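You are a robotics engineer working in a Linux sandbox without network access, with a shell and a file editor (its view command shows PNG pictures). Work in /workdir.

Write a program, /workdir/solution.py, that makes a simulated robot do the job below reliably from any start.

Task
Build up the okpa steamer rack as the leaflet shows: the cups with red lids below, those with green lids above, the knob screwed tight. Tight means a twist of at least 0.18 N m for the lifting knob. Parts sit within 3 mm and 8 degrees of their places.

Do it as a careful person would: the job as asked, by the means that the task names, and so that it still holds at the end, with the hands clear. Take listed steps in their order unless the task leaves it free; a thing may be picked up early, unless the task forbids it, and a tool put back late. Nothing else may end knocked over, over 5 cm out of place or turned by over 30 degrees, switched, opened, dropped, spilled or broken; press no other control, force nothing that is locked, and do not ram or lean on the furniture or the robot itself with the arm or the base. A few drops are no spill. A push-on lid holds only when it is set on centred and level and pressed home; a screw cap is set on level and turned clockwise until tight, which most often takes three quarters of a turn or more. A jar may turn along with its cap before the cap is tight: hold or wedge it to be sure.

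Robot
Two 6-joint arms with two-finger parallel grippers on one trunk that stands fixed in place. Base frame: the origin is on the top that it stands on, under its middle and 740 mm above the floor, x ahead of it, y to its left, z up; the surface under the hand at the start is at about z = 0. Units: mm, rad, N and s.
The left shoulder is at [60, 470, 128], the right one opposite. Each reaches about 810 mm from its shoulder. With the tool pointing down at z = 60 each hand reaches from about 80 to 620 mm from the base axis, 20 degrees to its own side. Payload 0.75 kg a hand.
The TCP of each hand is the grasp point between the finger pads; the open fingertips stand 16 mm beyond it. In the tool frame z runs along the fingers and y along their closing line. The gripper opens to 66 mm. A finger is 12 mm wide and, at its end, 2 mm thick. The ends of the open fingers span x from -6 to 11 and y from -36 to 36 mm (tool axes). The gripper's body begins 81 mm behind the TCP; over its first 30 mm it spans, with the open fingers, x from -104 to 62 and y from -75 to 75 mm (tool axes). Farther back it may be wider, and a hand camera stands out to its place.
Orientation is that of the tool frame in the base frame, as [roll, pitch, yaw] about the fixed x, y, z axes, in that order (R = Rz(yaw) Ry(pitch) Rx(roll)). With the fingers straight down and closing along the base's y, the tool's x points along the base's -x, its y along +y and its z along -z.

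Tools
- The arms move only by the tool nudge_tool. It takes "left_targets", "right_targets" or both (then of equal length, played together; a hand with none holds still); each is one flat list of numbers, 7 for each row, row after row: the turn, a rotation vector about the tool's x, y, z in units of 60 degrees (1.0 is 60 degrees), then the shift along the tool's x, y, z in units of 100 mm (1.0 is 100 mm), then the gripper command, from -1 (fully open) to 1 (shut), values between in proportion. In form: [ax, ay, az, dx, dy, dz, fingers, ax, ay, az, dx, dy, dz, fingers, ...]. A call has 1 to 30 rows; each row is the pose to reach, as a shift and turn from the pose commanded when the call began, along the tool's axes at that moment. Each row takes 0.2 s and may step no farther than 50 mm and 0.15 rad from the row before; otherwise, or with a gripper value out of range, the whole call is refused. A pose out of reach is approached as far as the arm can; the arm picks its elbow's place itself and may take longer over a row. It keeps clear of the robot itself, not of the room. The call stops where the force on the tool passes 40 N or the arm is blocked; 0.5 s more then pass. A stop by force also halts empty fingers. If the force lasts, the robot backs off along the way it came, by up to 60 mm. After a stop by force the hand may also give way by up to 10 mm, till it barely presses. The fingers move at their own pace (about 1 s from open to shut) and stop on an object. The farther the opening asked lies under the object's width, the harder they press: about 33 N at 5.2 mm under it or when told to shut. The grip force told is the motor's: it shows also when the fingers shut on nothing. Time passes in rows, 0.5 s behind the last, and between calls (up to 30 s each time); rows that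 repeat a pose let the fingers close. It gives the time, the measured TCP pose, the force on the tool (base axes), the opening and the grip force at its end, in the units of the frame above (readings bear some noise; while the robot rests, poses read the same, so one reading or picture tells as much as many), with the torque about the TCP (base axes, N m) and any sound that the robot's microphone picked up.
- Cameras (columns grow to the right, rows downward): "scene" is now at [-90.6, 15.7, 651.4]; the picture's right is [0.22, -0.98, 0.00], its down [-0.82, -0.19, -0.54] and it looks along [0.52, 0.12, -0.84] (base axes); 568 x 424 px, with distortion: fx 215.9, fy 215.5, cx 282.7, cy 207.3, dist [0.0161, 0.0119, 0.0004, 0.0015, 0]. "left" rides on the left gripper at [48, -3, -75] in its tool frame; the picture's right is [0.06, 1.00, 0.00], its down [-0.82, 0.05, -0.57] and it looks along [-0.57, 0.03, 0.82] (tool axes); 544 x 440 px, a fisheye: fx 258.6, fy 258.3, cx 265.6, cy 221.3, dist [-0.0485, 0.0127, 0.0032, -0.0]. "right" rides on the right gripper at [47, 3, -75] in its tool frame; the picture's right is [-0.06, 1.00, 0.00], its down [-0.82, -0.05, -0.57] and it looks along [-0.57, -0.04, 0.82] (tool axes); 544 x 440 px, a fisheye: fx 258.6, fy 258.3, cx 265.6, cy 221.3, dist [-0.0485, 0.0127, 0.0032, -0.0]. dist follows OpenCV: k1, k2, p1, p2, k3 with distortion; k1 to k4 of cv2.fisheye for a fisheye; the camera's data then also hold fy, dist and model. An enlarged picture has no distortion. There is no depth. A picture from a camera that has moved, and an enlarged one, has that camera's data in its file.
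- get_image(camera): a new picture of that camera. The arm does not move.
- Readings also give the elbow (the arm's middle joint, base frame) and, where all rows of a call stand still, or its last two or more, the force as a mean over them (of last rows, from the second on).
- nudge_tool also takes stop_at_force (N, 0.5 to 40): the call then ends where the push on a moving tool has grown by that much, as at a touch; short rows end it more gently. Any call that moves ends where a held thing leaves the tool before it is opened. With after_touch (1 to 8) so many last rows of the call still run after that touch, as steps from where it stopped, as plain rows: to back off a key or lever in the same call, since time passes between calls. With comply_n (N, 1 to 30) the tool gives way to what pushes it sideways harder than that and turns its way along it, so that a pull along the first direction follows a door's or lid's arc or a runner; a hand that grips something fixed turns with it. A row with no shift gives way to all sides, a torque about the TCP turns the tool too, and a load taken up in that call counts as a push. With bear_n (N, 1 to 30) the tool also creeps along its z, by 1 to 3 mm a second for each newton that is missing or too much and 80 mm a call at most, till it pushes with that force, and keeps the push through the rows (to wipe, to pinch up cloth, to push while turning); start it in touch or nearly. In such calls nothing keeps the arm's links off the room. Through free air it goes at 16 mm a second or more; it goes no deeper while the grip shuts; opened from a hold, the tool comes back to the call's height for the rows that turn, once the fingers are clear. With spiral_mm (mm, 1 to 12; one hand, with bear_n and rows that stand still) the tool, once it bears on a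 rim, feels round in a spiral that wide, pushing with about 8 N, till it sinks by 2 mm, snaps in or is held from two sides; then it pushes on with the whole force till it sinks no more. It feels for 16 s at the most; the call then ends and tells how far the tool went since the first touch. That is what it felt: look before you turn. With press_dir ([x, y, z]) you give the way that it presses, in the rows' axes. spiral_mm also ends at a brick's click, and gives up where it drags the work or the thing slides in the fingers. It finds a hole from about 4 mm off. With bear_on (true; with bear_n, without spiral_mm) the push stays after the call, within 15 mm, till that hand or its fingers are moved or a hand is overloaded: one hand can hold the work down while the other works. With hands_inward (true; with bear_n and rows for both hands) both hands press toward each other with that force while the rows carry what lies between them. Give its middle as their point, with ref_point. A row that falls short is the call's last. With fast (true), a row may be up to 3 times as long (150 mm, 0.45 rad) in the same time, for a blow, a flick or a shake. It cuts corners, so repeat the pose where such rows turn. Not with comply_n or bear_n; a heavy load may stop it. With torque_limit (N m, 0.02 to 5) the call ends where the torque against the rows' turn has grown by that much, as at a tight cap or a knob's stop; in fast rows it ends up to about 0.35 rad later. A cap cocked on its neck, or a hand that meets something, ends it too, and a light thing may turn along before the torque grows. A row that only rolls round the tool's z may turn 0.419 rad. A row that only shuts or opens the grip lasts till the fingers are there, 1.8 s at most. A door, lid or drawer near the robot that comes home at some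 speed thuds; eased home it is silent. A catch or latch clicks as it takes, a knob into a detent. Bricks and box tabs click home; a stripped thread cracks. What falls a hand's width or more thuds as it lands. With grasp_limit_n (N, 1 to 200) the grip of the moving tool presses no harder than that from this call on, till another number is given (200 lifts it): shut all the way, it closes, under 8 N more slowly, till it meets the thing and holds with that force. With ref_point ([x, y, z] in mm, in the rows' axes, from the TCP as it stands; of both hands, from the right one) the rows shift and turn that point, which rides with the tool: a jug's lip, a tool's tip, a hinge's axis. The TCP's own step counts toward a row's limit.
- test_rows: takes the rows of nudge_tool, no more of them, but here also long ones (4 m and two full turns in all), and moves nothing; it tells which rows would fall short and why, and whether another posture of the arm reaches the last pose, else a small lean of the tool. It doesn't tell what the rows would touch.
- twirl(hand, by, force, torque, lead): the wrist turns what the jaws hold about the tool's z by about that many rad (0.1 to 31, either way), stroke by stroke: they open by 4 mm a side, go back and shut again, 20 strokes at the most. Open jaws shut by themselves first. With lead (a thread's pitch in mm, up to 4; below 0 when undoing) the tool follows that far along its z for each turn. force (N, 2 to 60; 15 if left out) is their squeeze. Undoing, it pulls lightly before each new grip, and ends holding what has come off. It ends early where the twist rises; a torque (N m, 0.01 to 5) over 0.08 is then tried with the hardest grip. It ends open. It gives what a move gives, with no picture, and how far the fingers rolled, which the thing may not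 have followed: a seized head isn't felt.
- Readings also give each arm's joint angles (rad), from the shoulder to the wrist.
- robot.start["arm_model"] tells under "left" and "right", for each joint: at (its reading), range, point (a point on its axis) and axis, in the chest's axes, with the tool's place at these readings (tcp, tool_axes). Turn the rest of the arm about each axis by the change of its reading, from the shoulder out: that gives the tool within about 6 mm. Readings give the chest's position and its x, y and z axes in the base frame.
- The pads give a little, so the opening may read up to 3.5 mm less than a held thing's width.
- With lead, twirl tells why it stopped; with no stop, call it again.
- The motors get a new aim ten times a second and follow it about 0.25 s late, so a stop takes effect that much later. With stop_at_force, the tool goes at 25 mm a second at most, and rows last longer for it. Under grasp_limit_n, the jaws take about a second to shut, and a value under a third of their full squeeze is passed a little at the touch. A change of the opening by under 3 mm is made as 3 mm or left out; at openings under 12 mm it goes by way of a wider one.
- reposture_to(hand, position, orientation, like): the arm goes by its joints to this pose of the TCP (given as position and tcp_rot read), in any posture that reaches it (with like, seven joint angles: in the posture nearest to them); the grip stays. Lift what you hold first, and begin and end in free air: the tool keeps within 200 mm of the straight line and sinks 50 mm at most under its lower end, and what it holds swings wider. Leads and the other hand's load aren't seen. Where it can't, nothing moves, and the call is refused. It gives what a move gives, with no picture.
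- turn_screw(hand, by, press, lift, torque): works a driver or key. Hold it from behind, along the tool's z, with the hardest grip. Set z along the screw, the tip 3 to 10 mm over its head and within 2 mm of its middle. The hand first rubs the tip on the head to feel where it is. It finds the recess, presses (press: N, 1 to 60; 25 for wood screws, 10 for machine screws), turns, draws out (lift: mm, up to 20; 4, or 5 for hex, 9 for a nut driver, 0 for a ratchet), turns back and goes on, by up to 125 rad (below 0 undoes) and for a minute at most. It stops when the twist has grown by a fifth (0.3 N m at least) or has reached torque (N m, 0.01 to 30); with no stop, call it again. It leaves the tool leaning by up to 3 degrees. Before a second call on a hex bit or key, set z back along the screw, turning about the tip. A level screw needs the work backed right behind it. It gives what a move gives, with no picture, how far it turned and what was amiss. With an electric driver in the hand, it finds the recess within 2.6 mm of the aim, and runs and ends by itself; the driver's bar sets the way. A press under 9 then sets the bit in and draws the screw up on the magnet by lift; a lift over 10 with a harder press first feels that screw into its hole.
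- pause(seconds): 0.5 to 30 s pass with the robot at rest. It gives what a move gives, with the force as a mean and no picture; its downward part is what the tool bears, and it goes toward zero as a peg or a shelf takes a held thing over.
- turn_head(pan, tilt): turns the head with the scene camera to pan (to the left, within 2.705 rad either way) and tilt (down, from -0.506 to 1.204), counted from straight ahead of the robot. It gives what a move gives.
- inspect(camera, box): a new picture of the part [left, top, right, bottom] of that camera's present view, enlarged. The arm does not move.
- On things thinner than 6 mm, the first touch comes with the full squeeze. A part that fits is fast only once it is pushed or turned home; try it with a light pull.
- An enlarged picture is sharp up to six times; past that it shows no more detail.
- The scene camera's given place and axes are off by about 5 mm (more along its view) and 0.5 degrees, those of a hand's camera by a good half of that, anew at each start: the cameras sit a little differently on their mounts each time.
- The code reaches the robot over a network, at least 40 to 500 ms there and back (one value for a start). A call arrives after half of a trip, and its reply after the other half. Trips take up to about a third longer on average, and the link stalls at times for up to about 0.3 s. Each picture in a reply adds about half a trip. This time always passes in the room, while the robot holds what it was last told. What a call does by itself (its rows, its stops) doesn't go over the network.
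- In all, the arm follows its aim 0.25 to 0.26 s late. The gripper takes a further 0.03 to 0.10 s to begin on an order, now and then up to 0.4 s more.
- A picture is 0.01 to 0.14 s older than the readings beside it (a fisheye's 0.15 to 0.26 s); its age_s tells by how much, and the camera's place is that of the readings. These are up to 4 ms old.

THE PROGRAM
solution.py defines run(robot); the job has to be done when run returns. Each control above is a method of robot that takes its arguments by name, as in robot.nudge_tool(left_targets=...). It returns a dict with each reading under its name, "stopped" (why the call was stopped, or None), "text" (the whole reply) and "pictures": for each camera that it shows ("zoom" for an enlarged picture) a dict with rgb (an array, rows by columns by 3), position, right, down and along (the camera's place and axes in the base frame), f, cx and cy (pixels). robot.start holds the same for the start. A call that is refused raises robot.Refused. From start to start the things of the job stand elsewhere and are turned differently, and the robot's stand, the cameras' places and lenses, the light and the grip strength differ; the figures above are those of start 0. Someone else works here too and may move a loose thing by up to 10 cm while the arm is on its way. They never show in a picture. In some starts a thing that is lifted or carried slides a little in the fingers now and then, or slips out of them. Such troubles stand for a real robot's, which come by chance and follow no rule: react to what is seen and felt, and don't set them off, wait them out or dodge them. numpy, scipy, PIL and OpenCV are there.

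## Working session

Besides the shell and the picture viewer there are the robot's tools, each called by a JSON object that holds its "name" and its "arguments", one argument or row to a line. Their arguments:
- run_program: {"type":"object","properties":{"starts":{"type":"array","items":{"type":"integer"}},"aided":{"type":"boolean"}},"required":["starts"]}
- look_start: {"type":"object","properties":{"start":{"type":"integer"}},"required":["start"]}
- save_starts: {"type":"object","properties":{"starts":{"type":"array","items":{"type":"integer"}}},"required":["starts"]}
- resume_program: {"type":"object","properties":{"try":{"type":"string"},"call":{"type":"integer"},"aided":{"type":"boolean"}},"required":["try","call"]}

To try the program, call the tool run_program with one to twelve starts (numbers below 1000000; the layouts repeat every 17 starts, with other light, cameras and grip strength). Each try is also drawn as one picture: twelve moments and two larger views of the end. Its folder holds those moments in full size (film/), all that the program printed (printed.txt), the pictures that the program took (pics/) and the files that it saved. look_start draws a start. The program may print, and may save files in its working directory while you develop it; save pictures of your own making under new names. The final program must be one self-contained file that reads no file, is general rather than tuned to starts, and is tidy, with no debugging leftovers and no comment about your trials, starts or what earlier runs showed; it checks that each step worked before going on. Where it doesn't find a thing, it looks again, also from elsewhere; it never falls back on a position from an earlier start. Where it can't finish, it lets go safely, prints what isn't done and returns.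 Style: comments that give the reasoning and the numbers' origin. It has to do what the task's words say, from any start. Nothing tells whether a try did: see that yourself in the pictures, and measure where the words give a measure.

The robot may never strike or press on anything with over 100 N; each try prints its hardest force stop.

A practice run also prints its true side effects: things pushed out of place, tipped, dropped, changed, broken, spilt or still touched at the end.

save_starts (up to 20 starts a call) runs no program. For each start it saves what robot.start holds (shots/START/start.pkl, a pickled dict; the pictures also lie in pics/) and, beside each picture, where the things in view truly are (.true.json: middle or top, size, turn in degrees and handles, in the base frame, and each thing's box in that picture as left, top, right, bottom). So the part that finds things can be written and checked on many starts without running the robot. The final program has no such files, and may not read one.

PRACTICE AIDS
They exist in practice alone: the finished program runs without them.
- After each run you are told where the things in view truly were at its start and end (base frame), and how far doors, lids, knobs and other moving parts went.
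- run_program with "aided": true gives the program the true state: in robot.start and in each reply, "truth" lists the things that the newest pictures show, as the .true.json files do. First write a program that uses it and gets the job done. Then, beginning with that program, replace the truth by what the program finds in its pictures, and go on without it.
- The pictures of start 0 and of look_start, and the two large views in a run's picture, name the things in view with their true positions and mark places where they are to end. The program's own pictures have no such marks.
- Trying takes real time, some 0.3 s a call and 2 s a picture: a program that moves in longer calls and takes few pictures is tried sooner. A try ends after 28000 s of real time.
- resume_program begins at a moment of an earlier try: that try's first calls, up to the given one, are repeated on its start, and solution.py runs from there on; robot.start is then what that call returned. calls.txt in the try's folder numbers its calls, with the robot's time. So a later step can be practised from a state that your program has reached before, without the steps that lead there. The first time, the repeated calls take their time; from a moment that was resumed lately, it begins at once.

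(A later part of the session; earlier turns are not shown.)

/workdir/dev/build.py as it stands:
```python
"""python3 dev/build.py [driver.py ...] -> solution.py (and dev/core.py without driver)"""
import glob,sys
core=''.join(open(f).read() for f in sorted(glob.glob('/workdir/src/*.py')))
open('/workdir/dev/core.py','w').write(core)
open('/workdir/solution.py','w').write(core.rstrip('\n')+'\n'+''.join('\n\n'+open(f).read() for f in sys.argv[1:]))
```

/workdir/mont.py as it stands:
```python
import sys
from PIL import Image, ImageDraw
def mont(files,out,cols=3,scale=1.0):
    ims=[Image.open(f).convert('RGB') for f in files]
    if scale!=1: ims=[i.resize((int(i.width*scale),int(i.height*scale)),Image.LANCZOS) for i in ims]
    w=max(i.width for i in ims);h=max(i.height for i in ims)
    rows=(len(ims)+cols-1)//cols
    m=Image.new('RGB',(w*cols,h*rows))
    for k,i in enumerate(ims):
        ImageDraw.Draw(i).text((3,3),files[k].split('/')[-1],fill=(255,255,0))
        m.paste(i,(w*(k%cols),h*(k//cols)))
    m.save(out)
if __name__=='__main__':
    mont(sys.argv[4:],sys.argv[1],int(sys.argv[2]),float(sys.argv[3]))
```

{"name": "run_program", "arguments": {
  "starts": [182,186,192,193,194,195]
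}}

```text
start 182: the program ran to its end; ended at 898 s after 566 calls; force stops 0; side effects: none; picture: runs/047_start182/film.png
truly, at the start (base frame, mm): steamer stand middle [271.0, 96.0, 80.0], turned 176.0 degrees; steamer tier middle [396.0, 396.0, 24.0], turned 93.0 degrees; red okpa cup middle [204.0, 465.0, 35.0], turned 103.0 degrees; red okpa cup middle [20.0, -296.0, 26.0], turned 34.0 degrees; red okpa cup middle [66.0, 237.0, 26.0], turned 124.0 degrees; red okpa cup middle [444.0, -90.0, 25.0], turned -176.0 degrees; steamer tier middle [485.0, -334.0, 24.0], turned 95.0 degrees; green okpa cup middle [261.0, -363.0, 35.0], turned 149.0 degrees; green okpa cup middle [238.0, 379.0, 35.0], turned 130.0 degrees; green okpa cup middle [258.0, -262.0, 35.0], turned -175.0 degrees; green okpa cup middle [482.0, -22.0, 26.0], turned -22.0 degrees; spacer sleeve middle [325.0, 266.0, 29.0], turned 6.0 degrees; lifting knob middle [499.0, 116.0, 14.0], turned 27.0 degrees; yellow t-shirt middle [300.0, 644.0, 35.0], its own corners (two of the hem, then the upper outer ends) [[295.0, 563.0, 2.0], [277.0, 639.0, 1.0], [398.0, 660.0, 1.0], [227.0, 583.0, 3.0]], the middle of its top edge [353.0, 736.0, 2.0], 17% lying open; right cup board middle [354.0, -281.0, 5.0], turned -91.0 degrees; left cup board middle [360.0, 365.0, 5.0], turned -90.0 degrees
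truly, at the end (base frame, mm): steamer stand middle [272.0, 96.0, 80.0], turned 176.0 degrees; steamer tier middle [272.0, 96.0, 60.0], turned 85.0 degrees; red okpa cup middle [227.0, 57.0, 44.0], turned -124.0 degrees; red okpa cup middle [234.0, 142.0, 44.0], turned 156.0 degrees; red okpa cup middle [309.0, 50.0, 44.0], turned -136.0 degrees; steamer tier middle [272.0, 96.0, 130.0], turned 176.0 degrees; green okpa cup middle [311.0, 52.0, 114.0], turned 159.0 degrees; green okpa cup middle [233.0, 141.0, 114.0], turned 103.0 degrees; green okpa cup middle [316.0, 134.0, 114.0], turned -134.0 degrees; green okpa cup middle [228.0, 57.0, 114.0], turned -3.0 degrees; lifting knob middle [272.0, 96.0, 159.0], turned -29.0 degrees; left cup board middle [360.0, 365.0, 5.0], turned -90.0 degrees; yellow t-shirt middle [300.0, 644.0, 35.0], its own corners (two of the hem, then the upper outer ends) [[295.0, 563.0, 2.0], [277.0, 639.0, 1.0], [398.0, 660.0, 1.0], [227.0, 583.0, 3.0]], the middle of its top edge [353.0, 736.0, 2.0], 17% lying open; right cup board middle [354.0, -281.0, 5.0], turned -91.0 degrees
[566] The rack is built and its knob is tight.
[566] real 2373 cpu 136

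start 186: the program ran to its end; ended at 798 s after 636 calls; force stops 0; side effects: none; picture: runs/047_start186/film.png
truly, at the start (base frame, mm): steamer stand middle [325.0, 7.0, 80.0], turned -91.0 degrees; steamer tier middle [424.0, 384.0, 24.0], turned -89.0 degrees; red okpa cup middle [53.0, 252.0, 26.0], turned -119.0 degrees; red okpa cup middle [241.0, -267.0, 35.0], turned 131.0 degrees; red okpa cup middle [139.0, 303.0, 26.0], turned -3.0 degrees; red okpa cup middle [478.0, 33.0, 26.0], turned 95.0 degrees; steamer tier middle [445.0, -346.0, 24.0], turned 161.0 degrees; green okpa cup middle [206.0, -361.0, 35.0], turned -124.0 degrees; green okpa cup middle [236.0, 214.0, 35.0], turned 153.0 degrees; green okpa cup middle [114.0, -113.0, 26.0], turned -82.0 degrees; green okpa cup middle [398.0, 183.0, 30.0], turned -105.0 degrees; spacer sleeve middle [370.0, 258.0, 29.0], turned 133.0 degrees; lifting knob middle [494.0, -44.0, 14.0], turned -124.0 degrees; right cup board middle [363.0, -251.0, 5.0], turned -89.0 degrees; left cup board middle [366.0, 344.0, 5.0], turned -89.0 degrees; yellow t-shirt middle [300.0, 644.0, 35.0], its own corners (two of the hem, then the upper outer ends) [[295.0, 563.0, 2.0], [277.0, 639.0, 1.0], [398.0, 661.0, 1.0], [227.0, 583.0, 3.0]], the middle of its top edge [352.0, 736.0, 2.0], 17% lying open
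truly, at the end (base frame, mm): steamer stand middle [327.0, 5.0, 80.0], turned -91.0 degrees; steamer tier middle [327.0, 5.0, 130.0], turned 179.0 degrees; red okpa cup middle [285.0, 46.0, 44.0], turned -120.0 degrees; red okpa cup middle [284.0, -38.0, 44.0], turned 178.0 degrees; red okpa cup middle [368.0, -38.0, 44.0], turned -62.0 degrees; steamer tier middle [327.0, 5.0, 60.0], turned 180.0 degrees; green okpa cup middle [368.0, -38.0, 114.0], turned -166.0 degrees; green okpa cup middle [286.0, 47.0, 114.0], turned 143.0 degrees; green okpa cup middle [283.0, -35.0, 114.0], turned -108.0 degrees; green okpa cup middle [369.0, 46.0, 114.0], turned -105.0 degrees; lifting knob middle [327.0, 5.0, 159.0], turned -26.0 degrees; left cup board middle [366.0, 344.0, 5.0], turned -89.0 degrees; yellow t-shirt middle [300.0, 644.0, 35.0], its own corners (two of the hem, then the upper outer ends) [[295.0, 563.0, 2.0], [277.0, 639.0, 1.0], [398.0, 661.0, 1.0], [227.0, 583.0, 3.0]], the middle of its top edge [352.0, 736.0, 2.0], 17% lying open; right cup board middle [363.0, -251.0, 5.0], turned -89.0 degrees
[636] The rack is built and its knob is tight.
[636] real 2340 cpu 136

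start 192: the program ran to its end; ended at 796 s after 605 calls; force stops 0; side effects: none; picture: runs/047_start192/film.png
truly, at the start (base frame, mm): steamer stand middle [323.0, 23.0, 80.0], turned -105.0 degrees; steamer tier middle [434.0, 389.0, 24.0], turned 167.0 degrees; red okpa cup middle [259.0, 260.0, 35.0], turned 30.0 degrees; red okpa cup middle [238.0, -265.0, 35.0], turned 130.0 degrees; red okpa cup middle [256.0, 375.0, 35.0], turned 171.0 degrees; red okpa cup middle [493.0, -44.0, 26.0], turned -97.0 degrees; steamer tier middle [467.0, -346.0, 24.0], turned -25.0 degrees; green okpa cup middle [211.0, -366.0, 35.0], turned 149.0 degrees; green okpa cup middle [103.0, 263.0, 26.0], turned 91.0 degrees; green okpa cup middle [238.0, -177.0, 35.0], turned 170.0 degrees; green okpa cup middle [359.0, 167.0, 25.0], turned 3.0 degrees; spacer sleeve middle [491.0, 50.0, 20.0], turned 0.0 degrees; lifting knob middle [461.0, -153.0, 23.0], turned -94.0 degrees; yellow t-shirt middle [300.0, 644.0, 35.0], its own corners (two of the hem, then the upper outer ends) [[295.0, 563.0, 2.0], [277.0, 639.0, 1.0], [398.0, 661.0, 1.0], [227.0, 583.0, 3.0]], the middle of its top edge [352.0, 736.0, 2.0], 17% lying open; left cup board middle [360.0, 350.0, 5.0], turned -90.0 degrees; right cup board middle [360.0, -250.0, 5.0], turned -90.0 degrees
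truly, at the end (base frame, mm): steamer stand middle [323.0, 22.0, 80.0], turned -106.0 degrees; steamer tier middle [323.0, 22.0, 60.0], turned 75.0 degrees; red okpa cup middle [294.0, 74.0, 44.0], turned 17.0 degrees; red okpa cup middle [352.0, -28.0, 44.0], turned 98.0 degrees; red okpa cup middle [272.0, -8.0, 44.0], turned 112.0 degrees; red okpa cup middle [374.0, 53.0, 44.0], turned -160.0 degrees; steamer tier middle [323.0, 22.0, 130.0], turned 75.0 degrees; green okpa cup middle [353.0, -28.0, 114.0], turned 111.0 degrees; green okpa cup middle [292.0, 73.0, 114.0], turned 114.0 degrees; green okpa cup middle [271.0, -7.0, 114.0], turned -177.0 degrees; green okpa cup middle [373.0, 53.0, 114.0], turned -6.0 degrees; lifting knob middle [323.0, 22.0, 159.0], turned -101.0 degrees; left cup board middle [360.0, 350.0, 5.0], turned -90.0 degrees; yellow t-shirt middle [300.0, 644.0, 35.0], its own corners (two of the hem, then the upper outer ends) [[295.0, 563.0, 2.0], [277.0, 639.0, 1.0], [398.0, 661.0, 1.0], [227.0, 583.0, 3.0]], the middle of its top edge [352.0, 736.0, 2.0], 17% lying open; right cup board middle [360.0, -250.0, 5.0], turned -90.0 degrees
[605] The rack is built and its knob is tight.
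[605] real 2393 cpu 139

start 193: the program ran to its end; ended at 802 s after 641 calls; force stops 0; side effects: none; picture: runs/047_start193/film.png
truly, at the start (base frame, mm): steamer stand middle [268.0, 22.0, 80.0], turned 4.0 degrees; steamer tier middle [462.0, 390.0, 24.0], turned 92.0 degrees; red okpa cup middle [249.0, 438.0, 35.0], turned -176.0 degrees; red okpa cup middle [238.0, -265.0, 35.0], turned 130.0 degrees; red okpa cup middle [205.0, 220.0, 35.0], turned -25.0 degrees; red okpa cup middle [352.0, -146.0, 35.0], turned 21.0 degrees; steamer tier middle [469.0, -350.0, 24.0], turned 126.0 degrees; green okpa cup middle [238.0, -353.0, 35.0], turned 90.0 degrees; green okpa cup middle [85.0, 284.0, 26.0], turned 80.0 degrees; green okpa cup middle [92.0, -111.0, 26.0], turned -44.0 degrees; green okpa cup middle [322.0, 240.0, 35.0], turned -146.0 degrees; spacer sleeve middle [469.0, 148.0, 20.0], turned -48.0 degrees; lifting knob middle [481.0, -14.0, 14.0], turned 110.0 degrees; steamer leaflet middle [643.0, 51.0, 133.0], turned -89.0 degrees; right cup board middle [360.0, -250.0, 5.0], turned -90.0 degrees; left cup board middle [350.0, 345.0, 5.0], turned -86.0 degrees
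truly, at the end (base frame, mm): steamer stand middle [271.0, 19.0, 80.0], turned 4.0 degrees; steamer tier middle [271.0, 19.0, 60.0], turned 4.0 degrees; red okpa cup middle [315.0, -19.0, 44.0], turned 60.0 degrees; red okpa cup middle [227.0, 59.0, 44.0], turned -36.0 degrees; red okpa cup middle [233.0, -25.0, 44.0], turned 46.0 degrees; steamer tier middle [271.0, 19.0, 130.0], turned -176.0 degrees; green okpa cup middle [233.0, -25.0, 114.0], turned 59.0 degrees; green okpa cup middle [311.0, 64.0, 114.0], turned 130.0 degrees; green okpa cup middle [315.0, -19.0, 114.0], turned -156.0 degrees; green okpa cup middle [228.0, 59.0, 114.0], turned -175.0 degrees; lifting knob middle [271.0, 19.0, 159.0], turned 104.0 degrees; yellow t-shirt middle [300.0, 644.0, 35.0], its own corners (two of the hem, then the upper outer ends) [[295.0, 563.0, 2.0], [277.0, 639.0, 1.0], [398.0, 660.0, 1.0], [227.0, 583.0, 3.0]], the middle of its top edge [353.0, 736.0, 2.0], 17% lying open; left cup board middle [350.0, 345.0, 5.0], turned -86.0 degrees; right cup board middle [360.0, -250.0, 5.0], turned -90.0 degrees
[210] Looking again: the right arm stopped short: stopped in row 7 (right hand): the held thing left the tool; the commanded pose is now the measured one.
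[422] Looking again: the right arm stopped short: stopped in row 8 (right hand): the held thing left the tool; the commanded pose is now the measured one.
[641] The rack is built and its knob is tight.
[641] real 2172 cpu 127

start 194: the program ran to its end; ended at 782 s after 595 calls; force stops 0; side effects: none; picture: runs/047_start194/film.png
truly, at the start (base frame, mm): steamer stand middle [346.0, -25.0, 80.0], turned 157.0 degrees; steamer tier middle [454.0, 297.0, 24.0], turned 2.0 degrees; red okpa cup middle [23.0, 119.0, 26.0], turned 49.0 degrees; red okpa cup middle [260.0, -372.0, 35.0], turned 11.0 degrees; red okpa cup middle [235.0, 216.0, 35.0], turned -68.0 degrees; red okpa cup middle [323.0, -168.0, 25.0], turned 172.0 degrees; steamer tier middle [496.0, -401.0, 24.0], turned -101.0 degrees; green okpa cup middle [267.0, -460.0, 35.0], turned 58.0 degrees; green okpa cup middle [79.0, 289.0, 26.0], turned 94.0 degrees; green okpa cup middle [136.0, -237.0, 26.0], turned 48.0 degrees; green okpa cup middle [324.0, 147.0, 35.0], turned -150.0 degrees; spacer sleeve middle [498.0, 72.0, 20.0], turned -76.0 degrees; lifting knob middle [409.0, -225.0, 23.0], turned -126.0 degrees; yellow t-shirt middle [300.0, 544.0, 35.0], its own corners (two of the hem, then the upper outer ends) [[295.0, 463.0, 2.0], [277.0, 539.0, 1.0], [398.0, 561.0, 1.0], [227.0, 483.0, 3.0]], the middle of its top edge [352.0, 636.0, 2.0], 17% lying open; right cup board middle [360.0, -350.0, 5.0], turned -90.0 degrees; left cup board middle [360.0, 250.0, 5.0], turned -90.0 degrees
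truly, at the end (base frame, mm): steamer stand middle [347.0, -24.0, 80.0], turned 157.0 degrees; steamer tier middle [347.0, -24.0, 130.0], turned -23.0 degrees; red okpa cup middle [400.0, 0.0, 44.0], turned 124.0 degrees; red okpa cup middle [292.0, -47.0, 44.0], turned 87.0 degrees; red okpa cup middle [323.0, 30.0, 44.0], turned -77.0 degrees; red okpa cup middle [370.0, -78.0, 44.0], turned 162.0 degrees; steamer tier middle [347.0, -24.0, 60.0], turned -21.0 degrees; green okpa cup middle [370.0, -78.0, 114.0], turned 56.0 degrees; green okpa cup middle [402.0, -1.0, 114.0], turned -169.0 degrees; green okpa cup middle [292.0, -45.0, 114.0], turned 116.0 degrees; green okpa cup middle [324.0, 31.0, 114.0], turned -158.0 degrees; lifting knob middle [347.0, -24.0, 159.0], turned -150.0 degrees; yellow t-shirt middle [300.0, 544.0, 35.0], its own corners (two of the hem, then the upper outer ends) [[295.0, 463.0, 2.0], [277.0, 539.0, 1.0], [398.0, 561.0, 1.0], [227.0, 483.0, 3.0]], the middle of its top edge [352.0, 636.0, 2.0], 17% lying open; right cup board middle [360.0, -350.0, 5.0], turned -90.0 degrees; left cup board middle [360.0, 250.0, 5.0], turned -90.0 degrees
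[595] The rack is built and its knob is tight.
[595] real 2260 cpu 129

start 195: the program ran to its end; ended at 833 s after 597 calls; force stops 0; side effects: none; picture: runs/047_start195/film.png
truly, at the start (base frame, mm): steamer stand middle [333.0, 128.0, 80.0], turned 104.0 degrees; steamer tier middle [499.0, 429.0, 24.0], turned 7.0 degrees; red okpa cup middle [241.0, 535.0, 35.0], turned -50.0 degrees; red okpa cup middle [238.0, -215.0, 35.0], turned 130.0 degrees; red okpa cup middle [91.0, 258.0, 26.0], turned 162.0 degrees; red okpa cup middle [479.0, -117.0, 35.0], turned 55.0 degrees; steamer tier middle [412.0, -316.0, 24.0], turned -4.0 degrees; green okpa cup middle [238.0, -303.0, 35.0], turned 90.0 degrees; green okpa cup middle [225.0, 431.0, 35.0], turned 162.0 degrees; green okpa cup middle [163.0, -71.0, 25.0], turned 95.0 degrees; green okpa cup middle [495.0, 53.0, 26.0], turned -85.0 degrees; spacer sleeve middle [484.0, 188.0, 20.0], turned -42.0 degrees; lifting knob middle [477.0, -20.0, 14.0], turned 160.0 degrees; right cup board middle [360.0, -200.0, 5.0], turned -90.0 degrees; steamer leaflet middle [640.0, 100.0, 133.0], turned -90.0 degrees; left cup board middle [336.0, 405.0, 5.0], turned -91.0 degrees
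truly, at the end (base frame, mm): steamer stand middle [335.0, 127.0, 80.0], turned 103.0 degrees; steamer tier middle [335.0, 127.0, 60.0], turned -76.0 degrees; red okpa cup middle [384.0, 97.0, 44.0], turned 43.0 degrees; red okpa cup middle [283.0, 158.0, 44.0], turned 171.0 degrees; red okpa cup middle [304.0, 76.0, 44.0], turned 106.0 degrees; steamer tier middle [335.0, 127.0, 130.0], turned 104.0 degrees; green okpa cup middle [305.0, 77.0, 114.0], turned 159.0 degrees; green okpa cup middle [365.0, 178.0, 114.0], turned 130.0 degrees; green okpa cup middle [386.0, 97.0, 114.0], turned 41.0 degrees; green okpa cup middle [284.0, 158.0, 114.0], turned -157.0 degrees; lifting knob middle [335.0, 127.0, 159.0], turned 137.0 degrees; left cup board middle [336.0, 405.0, 5.0], turned -91.0 degrees; yellow t-shirt middle [300.0, 694.0, 35.0], its own corners (two of the hem, then the upper outer ends) [[295.0, 613.0, 2.0], [277.0, 689.0, 1.0], [398.0, 710.0, 1.0], [227.0, 633.0, 3.0]], the middle of its top edge [353.0, 786.0, 2.0], 17% lying open; right cup board middle [360.0, -200.0, 5.0], turned -90.0 degrees
[152] Looking again: the red cup is no longer where it was.
[597] The rack is built and its knob is tight.
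[597] real 2352 cpu 129
```

```bash
cd /workdir; for d in runs/047_start*; do echo == $d; awk '/TAKE knob/{f=1} f' $d/say.txt | grep -v "^\[[0-9]*\] roll" | cut -c1-210 | head -22; done; echo; grep -h "load " runs/047_start*/say.txt | sed -E 's/.*load ([0-9.]+).*/\1/' | sort -n | head -20 | tr '\n' ' '
```

```text
== runs/047_start182
[481] TAKE knob left cost 4.1 at [[488.7 109.9   3.9] | tilt -0.14,0.01 hd 174.4] lean 15 t 717 real 1680 cpu 124
[485] look l drift [-2.2 -0.3  0.4] [-0.   0.2 -0. ] | knob 0.98 by [ 2.9  0.5 -3.3] [-0. -0. -0.]
[488] look l drift [-1.8 -0.5 -0.4] [-0.   0.1 -0. ] | knob 0.96 by [ 0.1 -0.  -0. ] [-0.1 -0.  -0. ]
[493] look l drift [0. 0. 0.] [0. 0. 0.] | load 0.97 by [-0.   0.1 -0.3] [-0.1  0.   0. ]
[493] width 33.8
[497] look l drift [-0.2 -0.6 -0.3] [ 0.1 -0.  -0.1] | stand 0.91 by [-0.  -0.1  0.1] [-0.1  0.  -0. ] hd -4.9 askew -0.3 true  | load 0.86 by [-0.5 -0.2  0.3] [-0.1  0.1  0.1]
[499] dip 7 -> 8.0 [[ -1.4   1.  170.3] | tilt -1.03,1.40 hd 149.7] [-0.3, 0.7, 2.0]
[501] look l drift [ 0.4 -0.3 -0.3] [ 0.2 -0.  -0. ] | stand 0.92 by [-0.   0.1  0. ] [ 0.  0. -0.] hd -4.9 askew -0.3 true  | load 0.76 by [0.2 0.6 0. ] [-0.1  0.   0. ]
[502] dip 8 -> 8.7 [[  0.    1.7 161.5] | tilt -0.38,0.41 hd 149.8] [-0.9, 2.4, -0.3]
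[503] trim 1 [-0.2 -1.6] [0.1 0.2 0.2] -> [-0.3 -0. ] [ 0.4  0.  -0.1]
[504] dip 8 -> 6.6 [[  0.6  -1.1 155. ] | tilt 0.20,0.19 hd 150.0] [-4.4, 5.3, 0.2]
[505] dip 8 -> 4.3 [[  0.5  -0.9 150.6] | tilt 0.61,-0.37 hd 150.0] [-4.2, 7.0, 3.7]
[510] look l drift [ 0.4 -0.1 -0.7] [ 0.1  0.1 -0. ] | stand 0.93 by [ 0.2 -0.3 -0. ] [ 0.1 -0.   0.1] hd -4.8 askew -0.2 true  | knob 0.90 by [ 0.1 -0.3 -0.4] [ 0.1 -0.   0.1]
[510] ACCEPT? knob 0.90 [[-0.   0.1 -0.3] | tilt -0.02,-0.07 hd 150.1]
[514] look l drift [ 0.1  0.2 -1. ] [ 0.1 -0.  -0.1] | stand 0.93 by [ 0.  -0.1 -0. ] [-0.  0. -0.] hd -4.8 askew -0.3 true  | knob 0.89 [[  0.1  -0.1 149.8] | tilt -0.01,0.00 hd 150.0]
[517] look l drift [-0.  -0.5 -0.8] [ 0.   0.  -0.2] | stand 0.93 by [0.1 0.  0. ] [-0. -0. -0.] hd -4.8 askew -0.3 true  | knob 0.96 [[  0.  -0. 150.] | tilt 0.01,0.00 hd 150.1]
[519] trim 1 [0.2 1.1] [-0.1 -0.2  0.2] -> [0.4 0.1] [-0.6 -0.1  0.3]
[557] look l drift [ 0.3 -0.2 -0.6] [-0.1 -0.1  0. ] | stand 0.96 by [ 0.2 -0.1 -0.2] [ 0.   0.  -0.1] hd -4.9 askew 1.1 true  | knob 0.92 [[ -0.    0.  143.9] | tilt 0.00,0.01 hd 151.5]
[566] PRINT The rack is built and its knob is tight.
[566] PRINT real 2373 cpu 136
== runs/047_start186
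[344] TAKE knob right cost 6.9 at [[491.  -36.1   4. ] | tilt -0.14,-0.16 hd -130.2] lean 30 t 342 real 953 cpu 82
[351] look r drift [-1.3 -0.4  0.9] [-0.   0.1  0. ] | knob 0.96 by [ 2.7 -0.2 -3. ] [ 0.1 -0.1  0. ]
[354] look r drift [-1.4 -0.   1.7] [0.  0.1 0. ] | knob 0.99 by [ 0.2 -0.  -0.1] [-0. -0. -0.]
[359] look r drift [ 0. -0.  0.] [0. 0. 0.] | load 0.96 by [-0.7  0.1  0.3] [-0.3  0.3  0.2]
[359] width 34.2
[363] look r drift [0. 0. 0.] [0. 0. 0.] | load 1.00 by [ 0.  -0.  -0.1] [-0.  0.  0.]
[368] look r drift [ 0.1 -0.3 -0.6] [-0.  0.  0.] | knob 0.90 by [-0.9  0.3  0.3] [-0. -0.  0.]
[368] TAKE tier left cost 3.2 at [[423.3 390.6   9.1] | tilt 0.00,-0.03 hd 0.6] lean 45 t 393 real 1035 cpu 85
[374] look l drift [-0.2 -0.8 -0.2] [-0.   0.1 -0.2] | tier 0.98 by [-0.  -0.1 -0.2] [-0.  0.  0.]
[377] look l drift [-0.1 -1.  -0.2] [-0.2  0.1  0. ] | tier 0.98 by [ 0.1  0.1 -0.1] [ 0. -0. -0.]
[382] look l drift [-0.2 -1.  -0.5] [ 0.   0.  -0.2] | load 0.96 by [ 0.2  0.3 -0.4] [0.1 0.3 0.1]
[382] width 22.9
[386] look l drift [-1.3 -0.4  0.5] [0.  0.  0.1] | stand 0.98 by [0.1 0.  0.2] [0.  0.2 0. ] hd -0.8 askew 1.2 true  | load 0.96 by [-0.6 -0.6 -0.8] [-0.1  0.1 -0.2]
[388] dip 7 -> 11.2 [[  1.3   1.  166.7] | tilt 2.63,0.87 hd 179.8] [-0.8, 2.2, -0.1]
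[390] look l drift [-1.7 -0.3 -0.8] [-0.   0.1  0. ] | stand 0.93 by [-0.  -0.2 -0. ] [ 0. -0. -0.] hd -0.8 askew 1.0 true  | load 0.95 by [ 1.2 -0.   0.7] [ 0.1  0.1 -0. ]
[392] trim 2 [ 1.  -0.7] [0.5 0.  0.3] -> [-0.2  0.4] [0.3 0.6 0.8]
[394] look l drift [-1.4 -0.  -0.3] [-0.   0.2  0.1] | stand 0.97 by [ 0.   0.1 -0. ] [-0.  0.  0.] hd -0.8 askew 1.0 true  | load 0.95 by [-0.5  0.3 -0.2] [-0.1  0.  -0. ]
[395] dip 8 -> 7.8 [[ -0.5  -2.2 158.6] | tilt 1.70,1.28 hd 178.9] [-1.1, 5.1, -2.0]
[400] trim 5 [-2.1  1.1] [0.2 0.8 1.1] -> [-1.  -0.6] [0.3 0.  0.2]
[401] dip 8 -> 7.4 [[ -0.4  -1.  150.2] | tilt 0.97,0.27 hd 179.6] [-2.6, 7.7, -2.0]
[404] trim 3 [-1.   0.5] [0.4 0.1 0.4] -> [ 0.6 -0.1] [-0.1 -0.3  0.7]
[405] dip 8 -> 3.9 [[ -1.9  -0.2 144.1] | tilt 0.20,0.03 hd 179.0] [-1.8, 5.8, 2.7]
== runs/047_start192
[498] TAKE knob right cost 4.2 at [[ 464.3 -147.2    4.6] | tilt 0.05,-0.31 hd -81.5] lean 45 t 536 real 1609 cpu 123
[503] look r drift [ 1.5 -1.5 -0.3] [-0.1 -0.1 -0. ] | knob 0.98 by [-2.2  0.5  2.4] [ 0.1  0.  -0. ]
[506] look r drift [ 1.4 -1.6 -0.2] [ 0.1 -0.2 -0. ] | knob 0.90 by [-0.1 -0.   0.1] [-0.3  0.2  0. ]
[511] look r drift [-0.  0.  0.] [-0. -0. -0.] | load 0.96 by [-0.8 -0.1  0.1] [ 0.1  0.  -0.1]
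[511] width 33.4
[515] look r drift [ 1.7 -0.6 -0.1] [-0.2 -0.4 -0.5] | stand 0.93 by [ 0.5  0.  -0.2] [ 0.  -0.1 -0. ] hd -13.9 askew 0.6 true  | load 0.82 by [ 1.3 -1.4  2.2] [0.8 0.  0. ]
[517] dip 7 -> 10.3 [[ -1.6   0.2 169.9] | tilt 0.48,1.23 hd 134.8] [-0.9, -0.7, 1.6]
[519] look r drift [ 0.8 -0.2 -0.6] [-0.2 -0.3 -0.5] | stand 0.93 by [-0.5  0.   0.3] [-0.   0.1 -0. ] hd -13.9 askew 0.7 true  | load 0.74 by [-0.1  0.8  0.7] [-0.2 -0.3  0. ]
[524] trim 5 [-1.  -0.2] [-0.5 -0.   0.1] -> [-2.3 -1.7] [-0.6 -0.1  0.4]
[526] look r drift [ 1.3 -0.2  0.1] [-0.3 -0.4 -0.5] | stand 0.93 by [ 0.4 -0.  -0.2] [ 0.  -0.1 -0. ] hd -14.0 askew 0.7 true  | load 0.97 by [ 0.4 -0.5 -3.1] [ 0.2 -2.2 -0.3]
[531] trim 5 [-3.5  0.2] [-2.6 -0.6  0.3] -> [-0.6  0.3] [-1.7 -0.3  0.3]
[533] look r drift [ 0.7 -0.1  0.3] [-0.1 -0.4 -0.2] | stand 0.94 by [-0.3  0.   0.1] [-0.   0.1  0. ] hd -13.9 askew 0.7 true  | load 1.00 by [-0.3  0.7 -0.1] [-0.3 -0.7 -0.2]
[537] trim 4 [-0.   0.4] [-2.4 -0.5  0. ] -> [0.5 0.5] [-1.7 -0.3  0.4]
[538] dip 8 -> 7.3 [[  0.3   1.  161. ] | tilt -0.31,1.70 hd 134.6] [1.6, 0.6, 3.8]
[541] trim 3 [0.4 1.4] [-1.5 -0.   0.4] -> [0.4 0.7] [-1.3  0.   1. ]
[542] dip 8 -> 3.5 [[  0.2  -0.5 152.8] | tilt -0.51,0.83 hd 134.0] [-2.3, -3.3, 4.8]
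[547] look r drift [ 1.8 -1.  -0.4] [ 0.1 -0.3 -0.4] | stand 0.94 by [-0.   0.1 -0. ] [-0.1  0.  -0. ] hd -13.9 askew 0.6 true  | knob 0.91 by [ 0.3 -0.3 -0.4] [-0.2 -0.1 -0.1]
[547] ACCEPT? knob 0.91 [[-0.4  0.4 -0.4] | tilt 0.11,-0.12 hd 134.9]
[552] look l drift [ 0.3  0.2 -0.7] [ 0.1  0.1 -0.1] | stand 0.96 by [ 0.1  0.  -0. ] [-0.  0. -0.] hd -14.0 askew 0.7 true  | knob 0.90 [[ -0.5   0.2 149.8] | tilt 0.01,-0.00 hd 134.9]
[555] look l drift [ 0.5  0.5 -1.3] [ 0.2  0.1 -0. ] | stand 0.95 by [-0.  -0.   0.1] [-0. -0. -0.] hd -14.0 askew 0.7 true  | knob 0.89 [[ -0.3   0.1 150.1] | tilt -0.00,-0.01 hd 134.9]
[558] trim 2 [-1.3  0.2] [ 0.1  0.2 -0.2] -> [0.  0.7] [-0.  -0.3  0.2]
[596] look l drift [ 0.4  0.6 -1.3] [-0.   0.1 -0.1] | stand 0.97 by [ 0.2 -0.5 -0.1] [-0.  -0.  -0.1] hd -14.1 askew 0.5 true  | knob 0.95 [[ -0.2   0.2 144.4] | tilt 0.01,-0.01 hd 134.7]
== runs/047_start193
[530] TAKE knob right cost 5.1 at [[481.4 -20.2   3.9] | tilt -0.15,-0.04 hd -166.2] lean 30 t 601 real 1420 cpu 113
[535] look r drift [-1.1  0.   0.8] [0.  0.1 0. ] | knob 1.00 by [ 2.3 -0.1 -2.6] [ 0. -0.  0.]
[538] look r drift [-0.9 -0.5  1.5] [-0.  0.  0.] | knob 0.96 by [ 0.2  0.  -0.1] [0. 0. 0.]
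[543] look r drift [-0. -0.  0.] [-0. -0. -0.] | load 1.00 by [-2.6  0.4 -2.3] [-0.2  0.2  0.1]
[543] width 34.9
[547] look r drift [ 0.5  0.1 -0. ] [-0.2 -0.3  0.2] | stand 0.96 by [-0.1 -0.   0.4] [-0.  0. -0.] hd 3.9 askew 0.4 true  | load 0.97 by [-0.2 -0.4  0.1] [-0.   0.1 -0.2]
[549] dip 7 -> 8.0 [[  1.5  -0.1 172.9] | tilt 0.95,1.55 hd 30.1] [1.3, 2.6, 3.5]
[551] look r drift [ 0.6 -0.2 -0.4] [-0.2 -0.2  0.1] | stand 0.96 by [0. 0. 0.] [-0. -0.  0.] hd 3.9 askew 0.5 true  | load 0.97 by [ 0.4 -0.2  0.2] [-0.   0.1  0.1]
[556] trim 5 [ 1.1 -0.6] [-0.2  0.1 -0. ] -> [2.1 0.1] [-0.1 -0.3 -0.3]
[558] look r drift [ 0.1  0.4 -0.7] [-0.3 -0.2  0.1] | stand 0.96 by [-0.  0.  0.] [0. 0. 0.] hd 3.9 askew 0.5 true  | load 0.96 by [-0.3  0.6  0.6] [-0.  0. -0.]
[563] trim 5 [ 2.6 -0.6] [-0.1 -0.2 -0.3] -> [1.1 0.6] [-0.1  0.  -0.3]
[565] look r drift [ 0.3 -0.1 -1. ] [-0.3 -0.2  0.1] | stand 0.96 by [-0. -0. -0.] [-0.  0.  0.] hd 3.9 askew 0.4 true  | load 0.94 by [ 0.5 -0.2  0.1] [ 0. -0. -0.]
[570] trim 5 [1.1 1.1] [-0.1  0.1 -0.3] -> [0.7 1.1] [0.3 0.1 0.1]
[573] trim 3 [0.7 1.1] [0.3 0.1 0.1] -> [ 0.6 -0.1] [ 0.1 -0.   0.2]
[574] dip 8 -> 11.2 [[  1.3   0.  157.8] | tilt -0.24,-0.14 hd 29.8] [-1.7, -2.0, 0.2]
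[576] trim 2 [1.2 0.1] [ 0.1 -0.2  0.2] -> [0.6 0. ] [0.1 0.1 0.1]
[577] dip 8 -> 7.5 [[ -0.1  -0.4 149.9] | tilt -0.33,-0.84 hd 29.7] [-1.7, -5.3, 5.6]
[582] look r drift [ 1.2 -0.5 -0.2] [-0.1 -0.1  0.1] | stand 0.96 by [ 0.2  0.3 -0. ] [-0.1 -0.   0.1] hd 4.0 askew 0.5 true  | knob 0.96 by [-0.   0.5 -0.6] [-0.1 -0.   0.1]
[582] ACCEPT? knob 0.96 [[ 0.2 -0.1 -0.6] | tilt 0.02,-0.04 hd 30.0]
[587] look l drift [-0.2  0.1 -0.5] [0.2 0.  0. ] | stand 0.92 by [ 0.   0.  -0.1] [0. 0. 0.] hd 4.0 askew 0.3 true  | knob 0.88 [[  0.1   0.2 149.7] | tilt 0.01,-0.00 hd 29.9]
[590] look l drift [-0.4 -0.5  0.1] [ 0. -0.  0.] | stand 0.92 by [-0.  -0.  -0.1] [-0.  0.  0.] hd 4.0 askew 0.3 true  | knob 0.87 [[  0.2   0.1 149.9] | tilt -0.00,-0.01 hd 30.0]
[594] trim 3 [1.2 0.1] [ 0.3 -0.1  0.2] -> [-0.4  0.6] [0.3 0.3 0. ]
== runs/047_start194
[512] TAKE knob right cost 4.2 at [[ 408.2 -229.6    4.5] | tilt 0.12,0.15 hd 50.3] lean 45 t 582 real 1579 cpu 118
[517] look r drift [ 1.5 -0.5 -0.7] [-0.  -0.2  0. ] | knob 0.90 by [-1.9  0.6  2.1] [-0.1  0.1 -0. ]
[520] look r drift [ 1.5  0.9 -1.6] [ 0. -0.  0.] | knob 0.94 by [-0.2  0.   0.1] [-0.  0.  0.]
[525] look r drift [ 0. -0.  0.] [ 0. -0. -0.] | load 0.98 by [-0.8  0.6 -1. ] [ 0.1 -0.2 -0.1]
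[525] width 34.7
[529] look r drift [-0.6  1.5  0.4] [-0.1 -0.1  0.2] | stand 0.92 by [ 0.   0.  -0.1] [ 0.  0. -0.] hd -22.8 askew -0.2 true  | load 1.00 by [-1.3  0.   0.8] [-0.1  0.1 -0.2]
[531] dip 7 -> 9.7 [[  0.2  -0.  169.5] | tilt 1.15,-0.39 hd 165.0] [-3.6, -2.8, -0.4]
[533] look r drift [-0.7  1.5 -0. ] [-0.1 -0.1  0. ] | stand 0.92 by [-0. -0.  0.] [-0.  0. -0.] hd -22.9 askew -0.2 true  | load 1.00 by [0.3 0.  0.2] [0.1 0.  0.1]
[534] dip 8 -> 8.5 [[ -0.1   0.5 160.6] | tilt 0.23,-0.11 hd 164.8] [0.4, 0.3, 1.9]
[535] dip 8 -> 9.0 [[ -0.4   0.1 151.6] | tilt -0.70,0.60 hd 164.6] [-1.8, -1.1, 1.5]
[540] look r drift [ 0.1  1.1 -0.2] [-0.  -0.1  0.1] | stand 0.93 by [ 0.2  0.1 -0. ] [-0. -0.  0.] hd -22.9 askew -0.2 true  | knob 0.90 by [ 0.  -0.1 -0.3] [-0.1 -0.   0. ]
[540] ACCEPT? knob 0.90 [[ 0.3 -0.1 -0.3] | tilt -0.07,-0.04 hd 165.0]
[544] look r drift [ 0.7 -1.3 -1.4] [ 0.   0.2 -0.1] | stand 0.93 by [-0.1 -0.   0.2] [-0. -0. -0.] hd -22.8 askew -0.2 true  | knob 0.87 [[  0.1  -0.  149.9] | tilt 0.00,-0.00 hd 165.1]
[547] look r drift [-0.2 -0.7 -0.6] [ 0.   0.1 -0. ] | stand 0.96 by [-0.  0. -0.] [-0.  0. -0.] hd -22.9 askew -0.1 true  | knob 0.97 [[  0.1  -0.1 150.1] | tilt 0.00,0.00 hd 165.1]
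[586] look r drift [-0.2 -0.9 -1. ] [-0.2 -0.1 -0.4] | stand 0.90 by [ 0.3  0.3 -0.1] [ 0. -0. -0.] hd -22.9 askew -0.1 true  | knob 0.72 [[  0.1  -0.  144.1] | tilt -0.00,0.01 hd 165.0]
[595] PRINT The rack is built and its knob is tight.
[595] PRINT real 2260 cpu 129
== runs/047_start195
[513] TAKE knob right cost 6.8 at [[474.5 -25.6   4.2] | tilt -0.16,-0.03 hd -168.2] lean 45 t 664 real 1673 cpu 119
[517] look r drift [-0.9 -1.6  1.8] [-0.1  0.1 -0. ] | knob 0.97 by [ 2.4 -0.2 -3.2] [ 0.1 -0.   0. ]
[520] look r drift [-1.5 -2.8  0.3] [-0.1 -0.   0. ] | knob 0.90 by [ 0.1 -0.  -0.1] [-0.   0.1  0. ]
[522] trim 1 [-1.6  1.4] [0.2 0.3 0.3] -> [1.1 0.4] [ 0.1 -0.  -0.1]
[526] look r drift [-0.  0.  0.] [-0. -0. -0.] | load 1.00 by [-3.5  0.2 -0.7] [-0.1 -0.2  0.1]
[526] width 34.8
[530] look r drift [-0.4 -0.6 -1.9] [ 0.1 -0.2 -0.1] | stand 0.93 by [0. 0. 0.] [ 0.  0. -0.] hd 14.8 askew -0.5 true  | load 1.00 by [1.8 0.2 0.8] [ 0.1 -0.2  0. ]
[532] dip 7 -> 16.0 [[ -1.2  -0.3 162.6] | tilt -0.40,-0.10 hd -179.6] [-4.2, -9.1, -1.5]
[534] look r drift [ 0.1 -0.7 -0.6] [ 0.2 -0.3 -0.2] | stand 0.90 by [0.  0.  0.1] [ 0. -0.  0.] hd 14.8 askew -0.5 true  | load 0.94 by [-0.9 -0.4 -0.9] [ 0.1 -0.1  0. ]
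[535] dip 8 -> 7.1 [[  0.7   0.3 156.7] | tilt -0.02,0.00 hd 179.8] [0.9, 1.1, 2.4]
[536] dip 8 -> 6.7 [[ -0.1   1.1 150. ] | tilt 0.29,0.35 hd 179.8] [-3.9, -7.2, 3.9]
[541] look r drift [ 0.9 -1.6 -0.9] [ 0.2 -0.1 -0.2] | stand 0.93 by [ 0.  -0.1  0. ] [-0.  0. -0.] hd 14.8 askew -0.5 true  | knob 0.90 by [-0.2 -0.1 -0.4] [-0.1  0.2 -0. ]
[541] ACCEPT? knob 0.90 [[-0.3 -0.  -0.4] | tilt 0.16,0.08 hd 180.0]
[546] look l drift [ 0.6  0.4 -0.2] [ 0.1 -0.1 -0.1] | stand 0.92 by [0.  0.  0.1] [ 0. -0.  0.] hd 14.8 askew -0.6 true  | knob 0.82 [[  0.   -0.1 149.9] | tilt 0.01,0.01 hd 180.0]
[549] look l drift [ 0.9  0.2 -0.1] [ 0.   0.  -0.1] | stand 0.93 by [-0.   0.  -0.1] [-0.  0.  0.] hd 14.8 askew -0.6 true  | knob 0.89 [[  0.   -0.2 149.9] | tilt 0.00,0.01 hd 180.0]
[588] look l drift [ 0.1  0.4 -0.5] [-0.  -0.1 -0.1] | stand 0.96 by [ 1.1 -0.7 -0.1] [ 0.  -0.  -0.2] hd 14.7 askew -0.8 true  | knob 0.98 [[  0.1   0.1 144.2] | tilt 0.00,0.01 hd 179.8]
[597] PRINT The rack is built and its knob is tight.
[597] PRINT real 2352 cpu 129

0.74 0.76 0.77 0.80 0.81 0.82 0.82 0.83 0.83 0.84 0.84 0.84 0.85 0.85 0.85 0.85 0.85 0.86 0.86 0.86 
```

```bash
cd /workdir; rm -rf /tmp/ends; mkdir /tmp/ends; for d in runs/047_start*; do cp $(ls $d/pics/*_zoom.png|sort -V|tail -1) /tmp/ends/${d##*start}.png; done; python3 mont.py /tmp/m.png 3 0.8 /tmp/ends/*.png; python3 dev/build.py; awk 'length>120' solution.py; grep -n -i "pickle\|say(\|truth\|open(" solution.py; md5sum solution.py; cp solution.py /tmp/sol_clean_048.py; python3 -c "import ast;ast.parse(open('solution.py').read())"; python3 -m pyflakes solution.py 2>&1 | head
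```

```text
fef1371d1989dd7011b3089f4c91c62c  solution.py
python3.13: No module named pyflakes
```

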